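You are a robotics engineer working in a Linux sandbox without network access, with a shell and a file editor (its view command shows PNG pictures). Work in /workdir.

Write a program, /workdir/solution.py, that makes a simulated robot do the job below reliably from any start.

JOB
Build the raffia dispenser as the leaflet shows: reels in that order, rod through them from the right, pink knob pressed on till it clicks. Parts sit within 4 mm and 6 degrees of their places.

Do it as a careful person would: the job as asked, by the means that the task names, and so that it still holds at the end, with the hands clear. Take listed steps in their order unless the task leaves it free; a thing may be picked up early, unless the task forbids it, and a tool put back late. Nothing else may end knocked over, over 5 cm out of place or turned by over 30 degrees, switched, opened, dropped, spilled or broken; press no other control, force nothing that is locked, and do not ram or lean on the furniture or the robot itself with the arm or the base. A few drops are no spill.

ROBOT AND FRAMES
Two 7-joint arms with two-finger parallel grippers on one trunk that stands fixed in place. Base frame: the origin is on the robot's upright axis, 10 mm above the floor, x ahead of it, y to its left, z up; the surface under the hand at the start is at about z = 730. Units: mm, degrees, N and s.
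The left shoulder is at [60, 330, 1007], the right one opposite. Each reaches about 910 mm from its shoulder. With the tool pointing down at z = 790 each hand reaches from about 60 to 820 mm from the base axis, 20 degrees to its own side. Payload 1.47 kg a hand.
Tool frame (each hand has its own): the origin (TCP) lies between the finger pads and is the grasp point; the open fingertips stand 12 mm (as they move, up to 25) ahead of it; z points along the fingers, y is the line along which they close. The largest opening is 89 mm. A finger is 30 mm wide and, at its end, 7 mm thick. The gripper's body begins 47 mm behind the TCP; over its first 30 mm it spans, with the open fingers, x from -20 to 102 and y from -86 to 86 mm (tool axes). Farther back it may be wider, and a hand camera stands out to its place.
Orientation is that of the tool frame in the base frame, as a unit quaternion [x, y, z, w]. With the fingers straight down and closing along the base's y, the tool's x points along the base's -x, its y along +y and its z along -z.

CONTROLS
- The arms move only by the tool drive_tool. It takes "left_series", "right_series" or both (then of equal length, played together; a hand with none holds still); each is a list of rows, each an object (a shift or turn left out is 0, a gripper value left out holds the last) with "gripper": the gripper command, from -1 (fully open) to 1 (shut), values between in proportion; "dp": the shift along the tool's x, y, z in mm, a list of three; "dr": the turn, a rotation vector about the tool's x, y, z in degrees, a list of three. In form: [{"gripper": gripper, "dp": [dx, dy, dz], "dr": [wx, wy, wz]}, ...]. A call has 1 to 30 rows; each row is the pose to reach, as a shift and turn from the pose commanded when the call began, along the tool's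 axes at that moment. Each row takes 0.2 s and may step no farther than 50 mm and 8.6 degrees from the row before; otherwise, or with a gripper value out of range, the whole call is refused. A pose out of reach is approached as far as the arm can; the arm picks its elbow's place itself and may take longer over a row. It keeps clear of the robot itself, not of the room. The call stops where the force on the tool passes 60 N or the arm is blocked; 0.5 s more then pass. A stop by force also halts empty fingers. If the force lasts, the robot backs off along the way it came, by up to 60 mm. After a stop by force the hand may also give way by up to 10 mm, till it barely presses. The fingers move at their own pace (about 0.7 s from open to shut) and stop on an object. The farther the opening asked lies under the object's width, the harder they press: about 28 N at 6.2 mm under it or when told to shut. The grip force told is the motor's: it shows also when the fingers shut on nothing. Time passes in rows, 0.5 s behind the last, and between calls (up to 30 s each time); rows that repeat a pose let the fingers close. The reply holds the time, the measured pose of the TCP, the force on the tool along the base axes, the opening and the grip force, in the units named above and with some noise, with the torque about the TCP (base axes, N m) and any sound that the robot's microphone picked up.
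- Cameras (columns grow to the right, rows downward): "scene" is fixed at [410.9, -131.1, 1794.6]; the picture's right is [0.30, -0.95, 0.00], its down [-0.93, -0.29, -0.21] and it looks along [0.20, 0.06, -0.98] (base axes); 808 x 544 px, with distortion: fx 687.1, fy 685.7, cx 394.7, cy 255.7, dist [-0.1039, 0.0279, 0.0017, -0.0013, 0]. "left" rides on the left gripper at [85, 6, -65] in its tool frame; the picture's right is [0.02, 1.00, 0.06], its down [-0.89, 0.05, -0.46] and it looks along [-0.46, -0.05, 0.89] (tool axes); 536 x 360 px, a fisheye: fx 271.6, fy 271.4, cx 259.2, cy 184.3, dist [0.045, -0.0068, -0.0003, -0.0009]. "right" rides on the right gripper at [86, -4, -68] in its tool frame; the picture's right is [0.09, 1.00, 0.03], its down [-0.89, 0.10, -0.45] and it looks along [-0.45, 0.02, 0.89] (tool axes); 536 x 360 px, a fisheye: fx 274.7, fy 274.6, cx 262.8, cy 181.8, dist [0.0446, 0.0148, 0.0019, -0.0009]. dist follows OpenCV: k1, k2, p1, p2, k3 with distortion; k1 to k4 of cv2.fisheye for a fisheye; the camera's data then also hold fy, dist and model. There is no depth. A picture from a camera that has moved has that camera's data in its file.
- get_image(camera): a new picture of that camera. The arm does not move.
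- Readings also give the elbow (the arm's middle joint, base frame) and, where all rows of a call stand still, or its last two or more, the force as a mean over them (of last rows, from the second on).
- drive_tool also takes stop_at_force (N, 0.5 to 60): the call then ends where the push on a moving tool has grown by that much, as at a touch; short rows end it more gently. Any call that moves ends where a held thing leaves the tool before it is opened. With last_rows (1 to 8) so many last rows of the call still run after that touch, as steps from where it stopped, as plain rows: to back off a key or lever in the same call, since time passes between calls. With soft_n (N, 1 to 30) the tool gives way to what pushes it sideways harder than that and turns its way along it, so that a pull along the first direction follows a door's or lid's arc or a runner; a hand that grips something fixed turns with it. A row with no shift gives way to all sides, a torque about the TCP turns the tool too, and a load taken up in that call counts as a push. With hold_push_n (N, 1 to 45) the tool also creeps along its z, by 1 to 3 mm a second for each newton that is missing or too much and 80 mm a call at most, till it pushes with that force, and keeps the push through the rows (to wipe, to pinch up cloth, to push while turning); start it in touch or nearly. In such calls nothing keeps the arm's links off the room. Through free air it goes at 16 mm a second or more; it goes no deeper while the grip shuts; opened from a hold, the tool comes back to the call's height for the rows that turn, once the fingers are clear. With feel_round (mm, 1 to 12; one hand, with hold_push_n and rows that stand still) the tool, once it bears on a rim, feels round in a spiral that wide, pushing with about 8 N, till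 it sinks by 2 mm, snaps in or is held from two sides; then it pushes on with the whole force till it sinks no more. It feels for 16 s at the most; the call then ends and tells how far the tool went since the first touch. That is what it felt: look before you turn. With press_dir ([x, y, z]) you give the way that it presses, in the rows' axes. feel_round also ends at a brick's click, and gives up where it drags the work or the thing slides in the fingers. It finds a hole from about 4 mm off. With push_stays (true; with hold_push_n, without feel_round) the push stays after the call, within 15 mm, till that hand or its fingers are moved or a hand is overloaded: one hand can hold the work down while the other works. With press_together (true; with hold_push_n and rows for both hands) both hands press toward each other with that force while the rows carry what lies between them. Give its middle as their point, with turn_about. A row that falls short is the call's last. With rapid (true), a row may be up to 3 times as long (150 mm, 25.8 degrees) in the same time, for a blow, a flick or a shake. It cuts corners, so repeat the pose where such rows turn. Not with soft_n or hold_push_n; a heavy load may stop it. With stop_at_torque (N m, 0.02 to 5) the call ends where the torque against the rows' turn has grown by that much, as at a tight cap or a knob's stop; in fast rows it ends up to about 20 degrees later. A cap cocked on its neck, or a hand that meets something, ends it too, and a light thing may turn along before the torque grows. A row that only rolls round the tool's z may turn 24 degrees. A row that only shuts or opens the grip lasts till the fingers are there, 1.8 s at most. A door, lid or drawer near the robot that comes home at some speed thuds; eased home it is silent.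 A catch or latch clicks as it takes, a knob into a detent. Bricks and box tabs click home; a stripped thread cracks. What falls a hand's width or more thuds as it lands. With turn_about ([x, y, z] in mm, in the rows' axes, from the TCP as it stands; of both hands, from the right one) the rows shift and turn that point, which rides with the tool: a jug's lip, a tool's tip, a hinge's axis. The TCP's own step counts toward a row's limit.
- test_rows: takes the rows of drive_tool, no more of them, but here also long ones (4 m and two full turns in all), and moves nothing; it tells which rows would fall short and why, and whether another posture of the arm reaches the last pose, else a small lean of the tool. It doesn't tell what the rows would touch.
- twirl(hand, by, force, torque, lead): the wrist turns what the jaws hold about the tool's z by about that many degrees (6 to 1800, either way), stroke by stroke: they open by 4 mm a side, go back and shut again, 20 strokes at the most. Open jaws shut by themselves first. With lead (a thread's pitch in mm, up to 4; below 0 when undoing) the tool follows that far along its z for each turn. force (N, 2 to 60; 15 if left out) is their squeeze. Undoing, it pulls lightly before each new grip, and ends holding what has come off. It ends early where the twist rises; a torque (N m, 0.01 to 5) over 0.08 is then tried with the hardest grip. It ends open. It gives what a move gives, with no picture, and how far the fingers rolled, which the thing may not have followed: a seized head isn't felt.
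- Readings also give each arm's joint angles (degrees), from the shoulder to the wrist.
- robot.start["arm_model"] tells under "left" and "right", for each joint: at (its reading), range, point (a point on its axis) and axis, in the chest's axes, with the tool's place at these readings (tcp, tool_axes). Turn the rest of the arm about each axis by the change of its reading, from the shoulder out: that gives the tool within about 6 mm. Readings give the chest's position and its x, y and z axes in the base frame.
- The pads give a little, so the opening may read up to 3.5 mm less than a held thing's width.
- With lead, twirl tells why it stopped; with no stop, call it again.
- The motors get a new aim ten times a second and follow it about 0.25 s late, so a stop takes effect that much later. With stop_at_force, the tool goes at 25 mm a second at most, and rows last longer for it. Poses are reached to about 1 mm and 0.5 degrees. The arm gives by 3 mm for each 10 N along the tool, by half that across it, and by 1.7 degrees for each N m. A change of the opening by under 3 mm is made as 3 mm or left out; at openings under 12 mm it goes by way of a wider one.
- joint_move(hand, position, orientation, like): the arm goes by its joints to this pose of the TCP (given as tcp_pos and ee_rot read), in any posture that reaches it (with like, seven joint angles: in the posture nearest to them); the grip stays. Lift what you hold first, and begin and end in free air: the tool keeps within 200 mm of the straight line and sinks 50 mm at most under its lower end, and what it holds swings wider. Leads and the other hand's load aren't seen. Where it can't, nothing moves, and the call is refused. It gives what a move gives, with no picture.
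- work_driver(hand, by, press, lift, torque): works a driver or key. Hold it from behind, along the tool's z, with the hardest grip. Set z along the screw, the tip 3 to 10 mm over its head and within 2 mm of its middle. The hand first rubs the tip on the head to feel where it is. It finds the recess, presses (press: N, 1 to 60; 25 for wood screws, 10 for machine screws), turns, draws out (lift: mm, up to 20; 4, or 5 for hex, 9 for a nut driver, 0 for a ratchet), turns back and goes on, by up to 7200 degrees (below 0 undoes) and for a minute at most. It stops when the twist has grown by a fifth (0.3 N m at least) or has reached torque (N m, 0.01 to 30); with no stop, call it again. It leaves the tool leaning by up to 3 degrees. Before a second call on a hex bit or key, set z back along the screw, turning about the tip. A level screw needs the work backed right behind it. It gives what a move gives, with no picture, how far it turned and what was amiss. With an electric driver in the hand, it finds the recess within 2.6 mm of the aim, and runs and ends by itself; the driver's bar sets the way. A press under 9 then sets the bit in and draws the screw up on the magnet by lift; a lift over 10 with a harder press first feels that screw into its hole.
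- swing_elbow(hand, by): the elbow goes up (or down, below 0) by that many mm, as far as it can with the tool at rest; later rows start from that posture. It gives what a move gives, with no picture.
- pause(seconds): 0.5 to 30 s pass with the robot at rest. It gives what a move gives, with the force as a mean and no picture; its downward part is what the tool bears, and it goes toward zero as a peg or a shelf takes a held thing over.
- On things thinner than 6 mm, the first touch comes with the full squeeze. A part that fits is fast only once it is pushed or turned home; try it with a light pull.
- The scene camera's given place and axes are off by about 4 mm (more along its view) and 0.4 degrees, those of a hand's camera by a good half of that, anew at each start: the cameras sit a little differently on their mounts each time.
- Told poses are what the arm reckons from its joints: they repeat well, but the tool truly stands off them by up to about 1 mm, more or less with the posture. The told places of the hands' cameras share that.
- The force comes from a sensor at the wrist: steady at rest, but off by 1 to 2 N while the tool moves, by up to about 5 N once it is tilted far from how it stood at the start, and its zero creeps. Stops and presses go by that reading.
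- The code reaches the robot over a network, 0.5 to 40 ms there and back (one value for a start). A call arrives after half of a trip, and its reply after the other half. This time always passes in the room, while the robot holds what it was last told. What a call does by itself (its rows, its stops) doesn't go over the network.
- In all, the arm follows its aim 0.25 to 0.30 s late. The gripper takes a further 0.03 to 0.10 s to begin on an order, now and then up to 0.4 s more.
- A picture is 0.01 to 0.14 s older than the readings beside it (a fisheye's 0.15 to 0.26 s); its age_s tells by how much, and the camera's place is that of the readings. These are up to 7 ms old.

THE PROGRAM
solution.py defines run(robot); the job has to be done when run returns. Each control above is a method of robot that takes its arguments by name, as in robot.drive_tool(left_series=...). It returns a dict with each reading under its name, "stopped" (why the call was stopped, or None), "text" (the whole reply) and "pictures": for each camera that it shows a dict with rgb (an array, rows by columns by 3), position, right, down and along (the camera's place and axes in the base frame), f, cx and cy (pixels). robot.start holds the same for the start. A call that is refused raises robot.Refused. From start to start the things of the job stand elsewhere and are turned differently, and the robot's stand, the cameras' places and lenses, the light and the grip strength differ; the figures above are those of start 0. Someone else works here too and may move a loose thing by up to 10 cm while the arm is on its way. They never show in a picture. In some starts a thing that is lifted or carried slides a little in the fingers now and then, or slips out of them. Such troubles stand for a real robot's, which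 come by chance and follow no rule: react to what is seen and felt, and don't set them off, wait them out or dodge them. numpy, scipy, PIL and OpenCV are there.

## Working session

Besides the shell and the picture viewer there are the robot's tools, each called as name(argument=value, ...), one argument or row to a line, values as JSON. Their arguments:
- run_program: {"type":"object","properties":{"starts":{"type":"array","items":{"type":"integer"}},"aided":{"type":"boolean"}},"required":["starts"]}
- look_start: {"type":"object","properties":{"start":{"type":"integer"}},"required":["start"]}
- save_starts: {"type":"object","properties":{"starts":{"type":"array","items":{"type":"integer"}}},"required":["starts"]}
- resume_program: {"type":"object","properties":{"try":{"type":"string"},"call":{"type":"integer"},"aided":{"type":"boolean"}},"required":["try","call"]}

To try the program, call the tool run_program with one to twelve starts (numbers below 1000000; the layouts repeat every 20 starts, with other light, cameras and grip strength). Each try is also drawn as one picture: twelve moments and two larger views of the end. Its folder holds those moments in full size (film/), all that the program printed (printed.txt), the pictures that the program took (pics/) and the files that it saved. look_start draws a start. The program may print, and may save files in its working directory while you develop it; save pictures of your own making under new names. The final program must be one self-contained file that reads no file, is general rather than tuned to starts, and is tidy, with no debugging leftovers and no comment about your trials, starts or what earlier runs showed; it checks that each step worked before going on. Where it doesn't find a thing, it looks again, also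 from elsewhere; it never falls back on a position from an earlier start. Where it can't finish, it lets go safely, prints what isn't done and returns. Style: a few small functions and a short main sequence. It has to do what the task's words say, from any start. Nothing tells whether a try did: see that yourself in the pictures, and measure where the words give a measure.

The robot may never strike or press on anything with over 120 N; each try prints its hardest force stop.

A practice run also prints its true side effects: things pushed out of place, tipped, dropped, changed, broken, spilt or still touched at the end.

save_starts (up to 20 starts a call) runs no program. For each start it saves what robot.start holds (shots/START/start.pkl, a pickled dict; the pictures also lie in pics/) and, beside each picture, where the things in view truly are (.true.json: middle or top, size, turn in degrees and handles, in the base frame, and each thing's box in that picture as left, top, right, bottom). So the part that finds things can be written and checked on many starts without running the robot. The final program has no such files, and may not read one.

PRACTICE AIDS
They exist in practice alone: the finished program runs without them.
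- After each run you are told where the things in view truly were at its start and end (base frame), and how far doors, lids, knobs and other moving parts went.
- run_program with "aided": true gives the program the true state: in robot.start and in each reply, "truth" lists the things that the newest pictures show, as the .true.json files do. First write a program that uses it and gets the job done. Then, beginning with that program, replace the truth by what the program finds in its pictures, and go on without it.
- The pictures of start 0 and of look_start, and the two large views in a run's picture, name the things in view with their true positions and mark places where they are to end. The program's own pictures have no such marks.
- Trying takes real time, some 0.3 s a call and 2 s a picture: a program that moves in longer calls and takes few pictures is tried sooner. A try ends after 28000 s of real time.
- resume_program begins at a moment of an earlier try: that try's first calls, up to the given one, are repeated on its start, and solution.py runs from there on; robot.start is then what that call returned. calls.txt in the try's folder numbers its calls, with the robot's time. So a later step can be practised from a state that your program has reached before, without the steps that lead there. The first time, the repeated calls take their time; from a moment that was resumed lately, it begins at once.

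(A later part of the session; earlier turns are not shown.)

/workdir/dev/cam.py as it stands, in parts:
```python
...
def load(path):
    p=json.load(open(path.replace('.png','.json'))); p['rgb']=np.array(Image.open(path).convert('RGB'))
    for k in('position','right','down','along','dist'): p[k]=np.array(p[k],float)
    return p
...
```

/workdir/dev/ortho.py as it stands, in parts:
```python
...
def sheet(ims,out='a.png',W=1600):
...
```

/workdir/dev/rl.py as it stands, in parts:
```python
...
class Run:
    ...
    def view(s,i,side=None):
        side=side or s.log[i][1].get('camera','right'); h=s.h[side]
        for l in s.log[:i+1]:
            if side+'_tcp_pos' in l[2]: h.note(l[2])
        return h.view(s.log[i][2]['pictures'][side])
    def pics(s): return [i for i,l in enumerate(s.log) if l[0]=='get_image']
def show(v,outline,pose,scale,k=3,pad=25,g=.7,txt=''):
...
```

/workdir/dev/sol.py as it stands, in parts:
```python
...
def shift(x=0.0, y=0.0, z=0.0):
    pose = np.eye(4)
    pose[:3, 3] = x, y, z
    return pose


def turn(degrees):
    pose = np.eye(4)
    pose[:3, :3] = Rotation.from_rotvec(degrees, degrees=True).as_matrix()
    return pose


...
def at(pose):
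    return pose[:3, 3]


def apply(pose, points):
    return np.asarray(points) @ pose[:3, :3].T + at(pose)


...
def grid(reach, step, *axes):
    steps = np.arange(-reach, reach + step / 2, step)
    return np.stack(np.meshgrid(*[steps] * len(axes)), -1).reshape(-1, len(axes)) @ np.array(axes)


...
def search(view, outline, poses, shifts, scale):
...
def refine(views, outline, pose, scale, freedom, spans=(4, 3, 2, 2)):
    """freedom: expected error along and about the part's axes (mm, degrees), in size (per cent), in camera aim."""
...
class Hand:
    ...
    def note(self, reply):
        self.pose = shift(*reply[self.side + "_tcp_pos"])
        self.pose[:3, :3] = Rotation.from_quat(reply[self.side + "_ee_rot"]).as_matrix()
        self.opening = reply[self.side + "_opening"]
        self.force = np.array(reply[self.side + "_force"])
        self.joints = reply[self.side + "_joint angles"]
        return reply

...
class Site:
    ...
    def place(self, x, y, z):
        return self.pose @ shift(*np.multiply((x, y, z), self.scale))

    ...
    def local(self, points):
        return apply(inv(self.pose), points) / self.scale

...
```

View /workdir/dev/a.png

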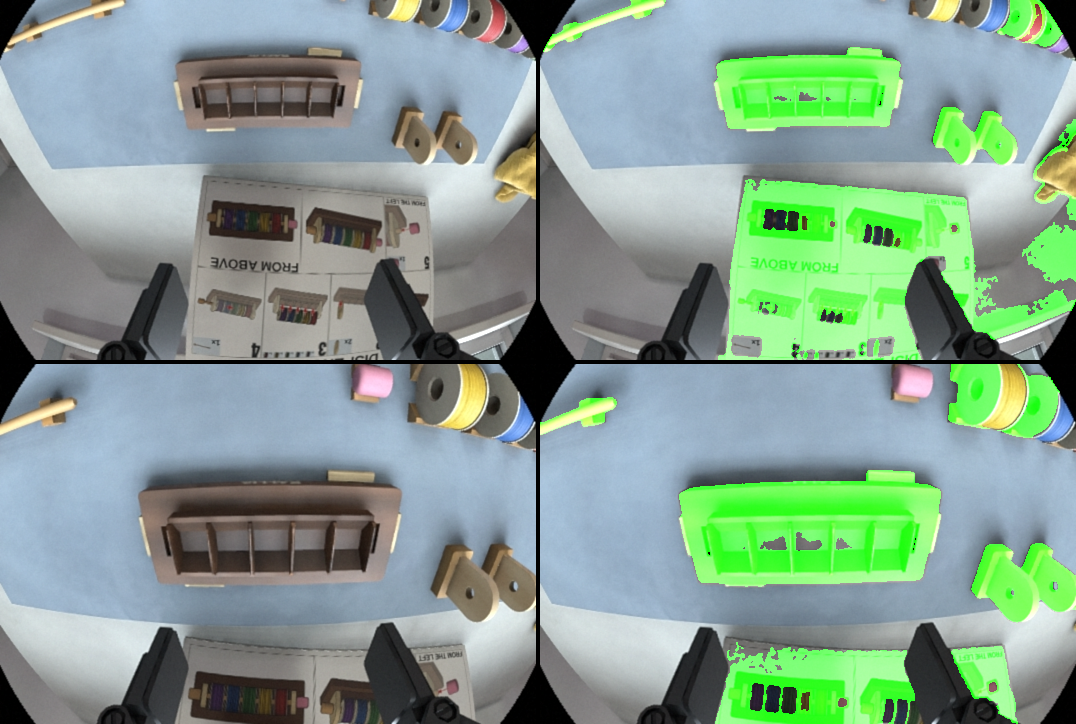

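```bash
cd /workdir/dev && cat > t2.py <<'E'
from rl import *
import time
r=Run(10,3); view=r.view(7); x,y,yaw=495.8,-167.9,7.3
poses = [shift(x, y, 762) @ turn((yaw + off) * Z) for off in range(-6, 7, 2)]
t=time.time(); ims=[]
for scale in np.arange(0.86, 1.08, 0.03):
    sc,p=search(view, base_outline, poses, grid(21, 1.5, X, Y), scale)[0]
    f=refine([view], base_outline, p, scale, (9, 9, 0, 0, 0, 3, 5))
    print(round(scale,2),round(sc,2),at(p),at(f.pose),f.scale,f.support)
print(time.time()-t)
for k in 14,1:
    r=Run(10,k); P={14:(shift(435.67,-122.67,765.64)@turn(-2.59*Z),.9587),1:(shift(652.5,-198.04,761.94)@turn(.16*Z),.9877)}[k]
    print([(t['name'],t['size']) for t in r.log[0][2]['truth'] if 'board' in t['name']])
    ims+=[show(r.view(13),base_outline,*P,k=3,pad=14),show(r.view(r.pics()[-1]),partial(frame_outline,[-1]),*P,k=3,pad=14)]
sheet(ims)
E
python3 t2.py
```

```text
0.86 0.7 [ 494.3 -178.4  762. ] [ 494.22 -178.83  762.  ] 0.8563241687312529 0.48863636363636365
0.89 0.65 [ 489.8 -175.4  762. ] [ 487.99 -176.8   762.  ] 0.882120150781021 0.39204545454545453
0.92 0.64 [ 488.3 -164.9  762. ] [ 488.14 -167.15  762.  ] 0.9404279967788786 0.5375
0.95 0.69 [ 488.3 -167.9  762. ] [ 487.95 -168.86  762.  ] 0.9548746106776855 0.65
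0.98 0.64 [ 501.8 -169.4  762. ] [ 500.83 -167.41  762.  ] 0.9554864857294274 0.8636363636363636
1.01 0.55 [ 497.3 -161.9  762. ] [ 498.57 -163.83  762.  ] 0.9914748396327595 0.5
1.04 0.51 [ 495.8 -158.9  762. ] [ 493.7  -154.85  762.  ] 1.0790079634264338 0.56875
1.07 0.5 [ 495.8 -179.9  762. ] [ 496.34 -181.77  762.  ] 1.0837360693055276 0.61875
1.0293090343475342
[('raffia dispenser project board', [805.0, 297.0, 25.0])]
[('raffia dispenser project board', [831.0, 307.0, 26.0])]
```

View /workdir/dev/a.png

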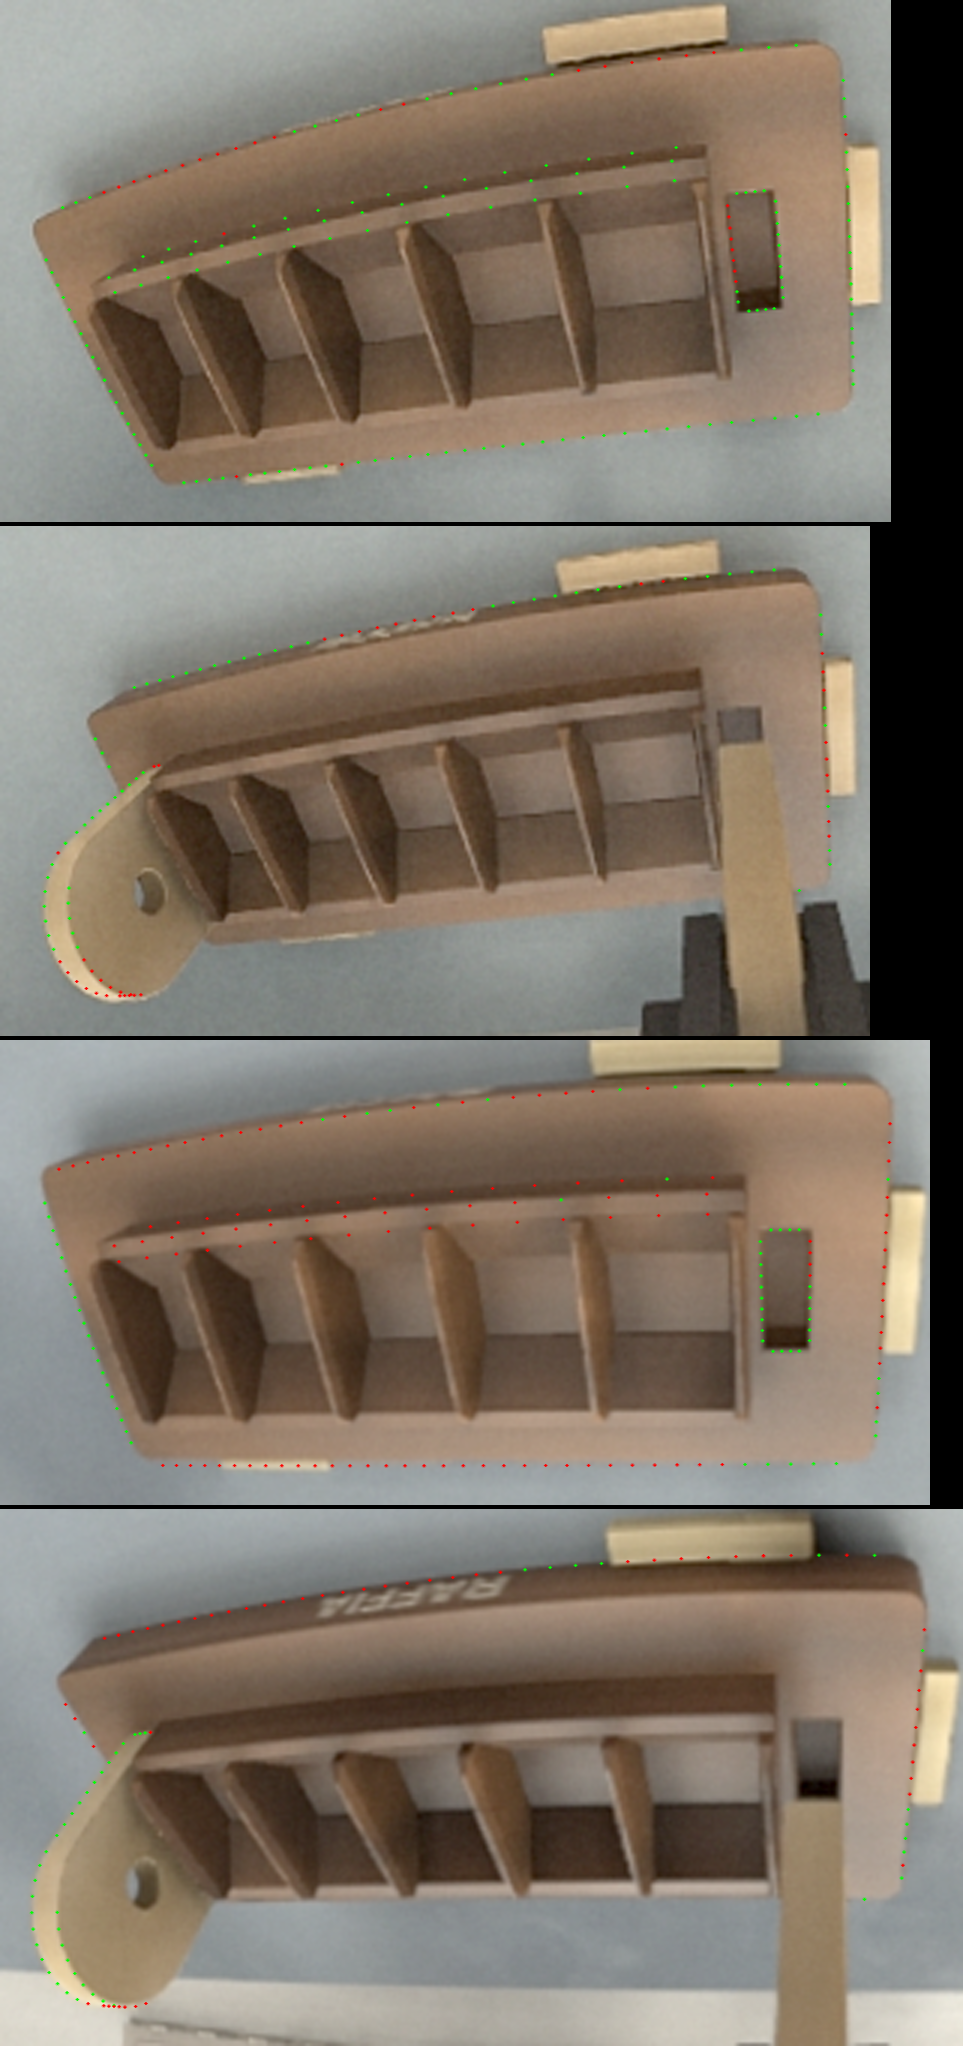

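```bash
cd /workdir/dev && cat > slides.py <<'E'
from rl import *
for d in sorted(glob.glob('/workdir/runs/%03d_*'%int(sys.argv[1]))):
    r=Run(int(sys.argv[1]),d.split('start')[-1]); ref={}; pos={}; print(d)
    for i,(n,k,rep) in enumerate(r.log):
        for side,h in r.h.items():
            if side+'_tcp_pos' in rep: h.note(rep); h.g=rep[side+'_gripper_force']
            if h.g<5: ref.pop(side,None)
        if n!='get_image': continue
        h=r.h[k['camera']]
        if h.g>5 and h.opening>3:
            c=[t for t in rep['truth'] if any(w in t['name'] for w in(['reel'] if h.opening>40 else ['upright'] if h.opening<14 else ['knob'] if h.side=='left' else ['rod']))]
            if not c: continue
            t=min(c,key=lambda t:norm(t['centre']-at(h.pose))); p=apply(inv(h.pose),t['centre'])
            if h.side not in ref: ref[h.side]=p
            elif norm(p-ref[h.side])>1.5: print(' ',i,t['name'],ref[h.side],p-ref[h.side],t['yaw'],t['tilt'],t['foot_top_z'])
E
python3 slides.py 10
```

```text
/workdir/runs/010_start0
/workdir/runs/010_start1
  55 dispenser upright [ 7.66 -0.82 37.86] [1.75 1.03 3.08] -180.0 1 [786.0, 861.0]
/workdir/runs/010_start10
  211 end knob [-12.48   0.56  20.36] [-0.87 -1.54  0.96] 26.0 90 [844.0, 865.0]
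/workdir/runs/010_start14
/workdir/runs/010_start3
/workdir/runs/010_start4
```

```bash
cd /workdir/dev && cat > t2.py <<'E'
from rl import *
ims=[]
for n,k in (10,0),(10,10),(9,2):
    r=Run(n,k); d=pickle.load(open(r.dir+'/rod.pkl','rb')); site=d[6]; r.h['right'].mount=d[0]
    L=[i for i in r.pics() if r.log[i][1]['camera']=='left']
    v=[r.view(i) for i in L[:4]]
    p=site.place(-126,72,-.8)
    f=refine(v[:3],knob_outline,p,site.scale,(3,3,1,0,0,3)); print(site.local(at(f.pose)),f.support,[(t['centre'],t['size'],site.local(t['centre'])) for t in r.log[L[1]][2]['truth'] if 'knob' in t['name']])
    for w in v[1:3]: ims.append(show(w,knob_outline,f.pose,site.scale,k=5,pad=20))
    ims.append(show(v[3],knob_outline,v[3].tool@inv(v[2].tool)@f.pose,site.scale,k=5,pad=20))
sheet(ims)
E
python3 t2.py
```

```text
[-125.88   70.07    1.52] 0.6344827586206897 [([558.0, -96.0, 753.0], [21.0, 21.0, 23.0], array([-127.34,   71.04,   -0.08]))]
[-125.82   72.32   -0.01] 0.5986394557823129 [([312.0, -116.0, 770.0], [21.0, 21.0, 22.0], array([-125.91,   73.24,   -0.57]))]
[-124.68   71.2     0.74] 0.6346153846153846 [([378.0, -120.0, 761.0], [21.0, 21.0, 23.0], array([-125.18,   72.19,   -0.23]))]
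```

View /workdir/dev/a.png

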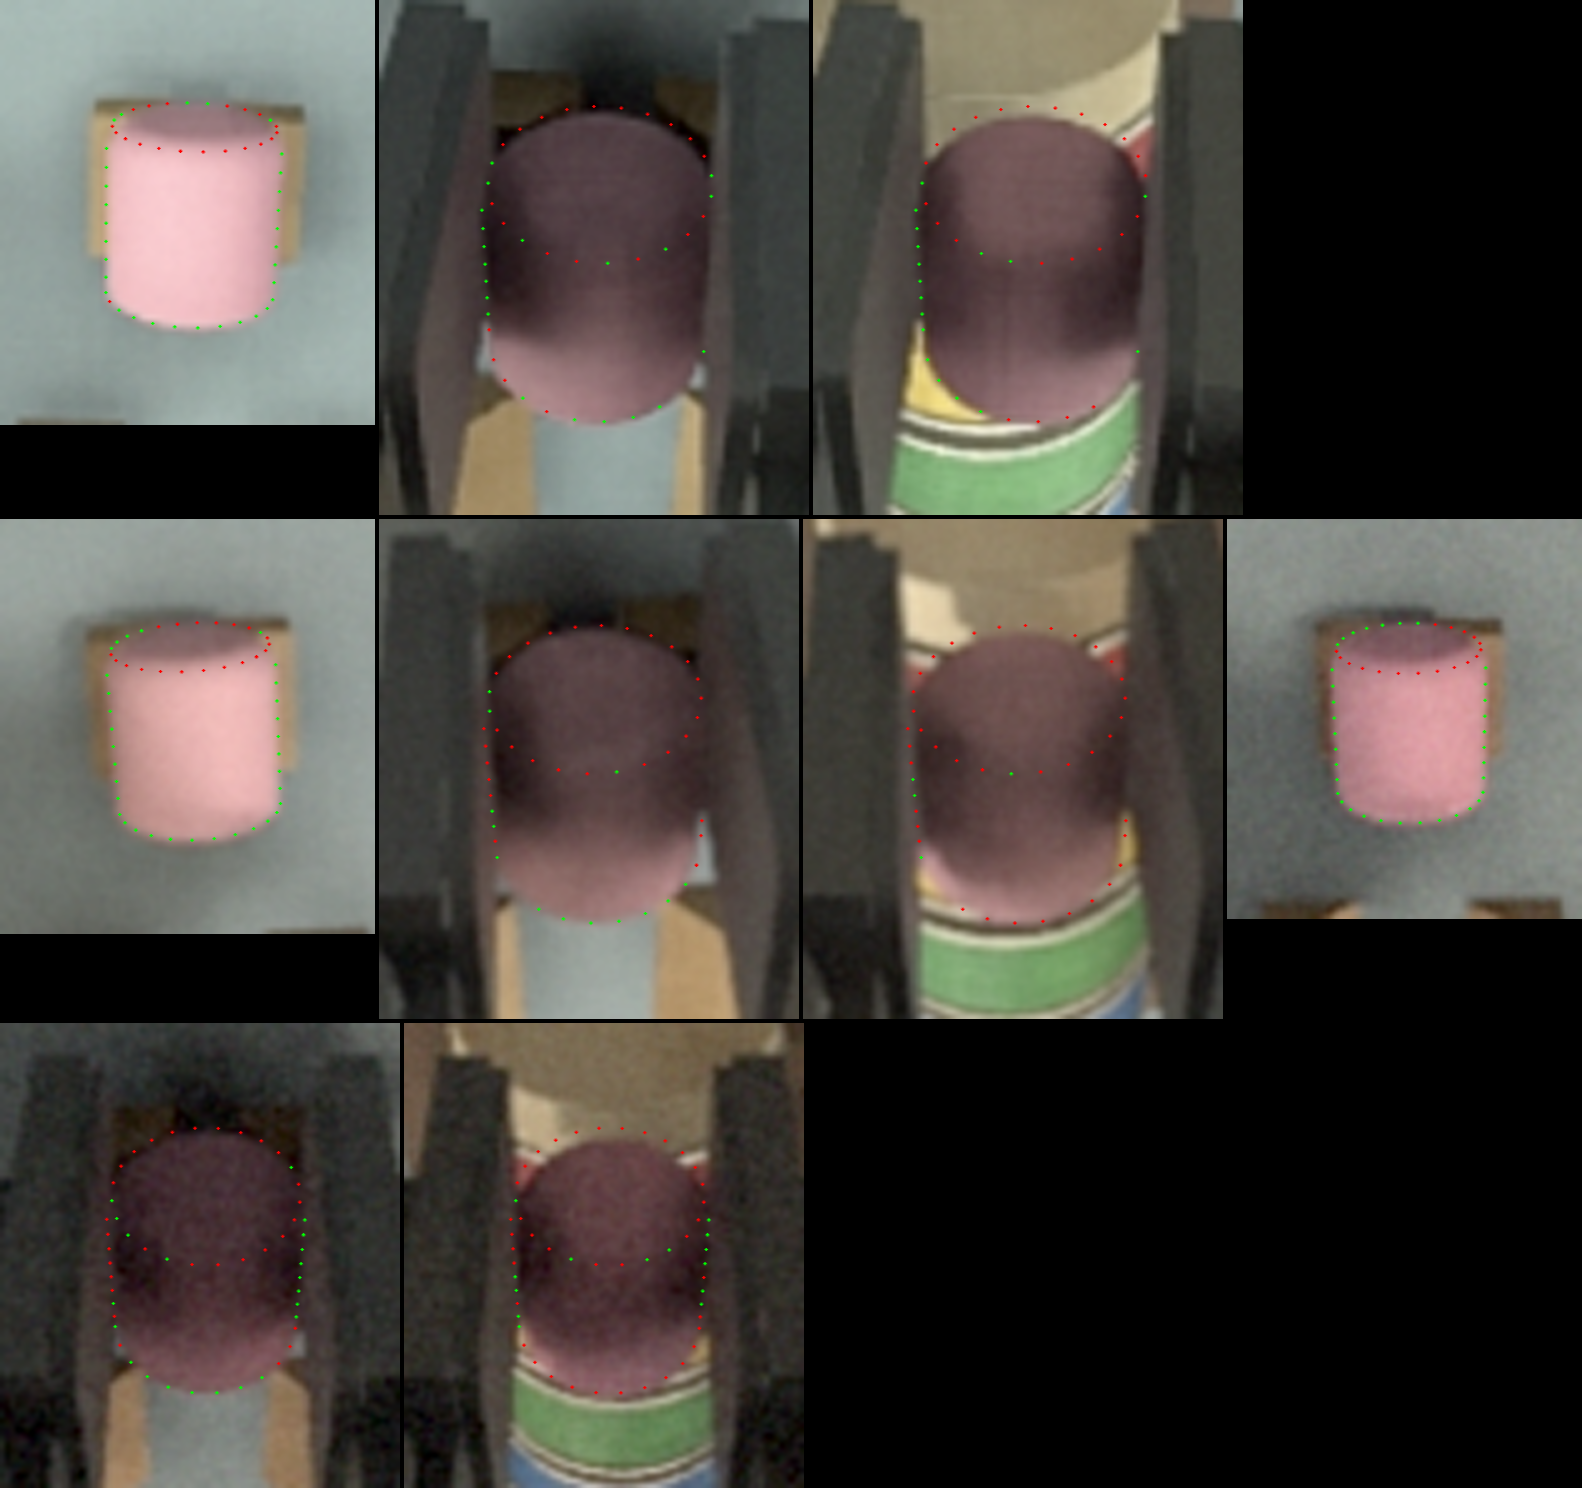

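```bash
cd /workdir/dev && cat > t2.py <<'E'
from rl import *
ims=[]
def crop(v,outline,pose,scale,sel,k,pad=14):
    return show(v,lambda eye:[e[sel(e)] for e in outline(eye)],pose,scale,k=k,pad=pad)
for n,k in (10,0),(10,10),(10,4):
    r=Run(n,k); d=pickle.load(open(r.dir+'/rod.pkl','rb')); site=d[6]; r.h['right'].mount=d[0]
    L=[i for i in r.pics() if r.log[i][1]['camera']=='left'][0]
    I=[i for i in r.pics() if i<L][-4:]
    v=[r.view(i) for i in I]
    t=[t for t in r.log[I[1]][2]['truth'] if 'rod' in t['name']][0]
    p=site.place(*site.local(t['centre']))
    f=refine(v[1:3],rod_outline,p,site.scale,(3,3,1,0,0,3)); print(site.local(at(f.pose)),f.support,t['size'],site.local(t['centre']),site.scale)
    if k==4: continue
    for w,q in (v[1],f.pose),(v[2],f.pose),(v[3],v[3].tool@inv(v[2].tool)@f.pose):
        ims.append(crop(w,rod_outline,q,site.scale,lambda e:e[:,1]<-60,4))
        ims.append(crop(w,rod_outline,q,site.scale,lambda e:e[:,1]>70,4))
ims.append(v[3].rgb.astype(np.uint8))
sheet(ims)
E
python3 t2.py
```

```text
[-125.92 -263.11    4.67] 0.7564102564102564 [21.0, 21.0, 210.0] [-126.53 -264.41    5.19] 0.9474535713027878
[-125.56 -263.11    4.2 ] 0.783410138248848 [21.0, 21.0, 208.0] [-125.54 -263.32    4.78] 0.9332798803064168
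[-124.18 -263.15    4.9 ] 0.7236842105263158 [21.0, 21.0, 207.0] [-124.7  -264.25    4.66] 0.9323670293548212
```

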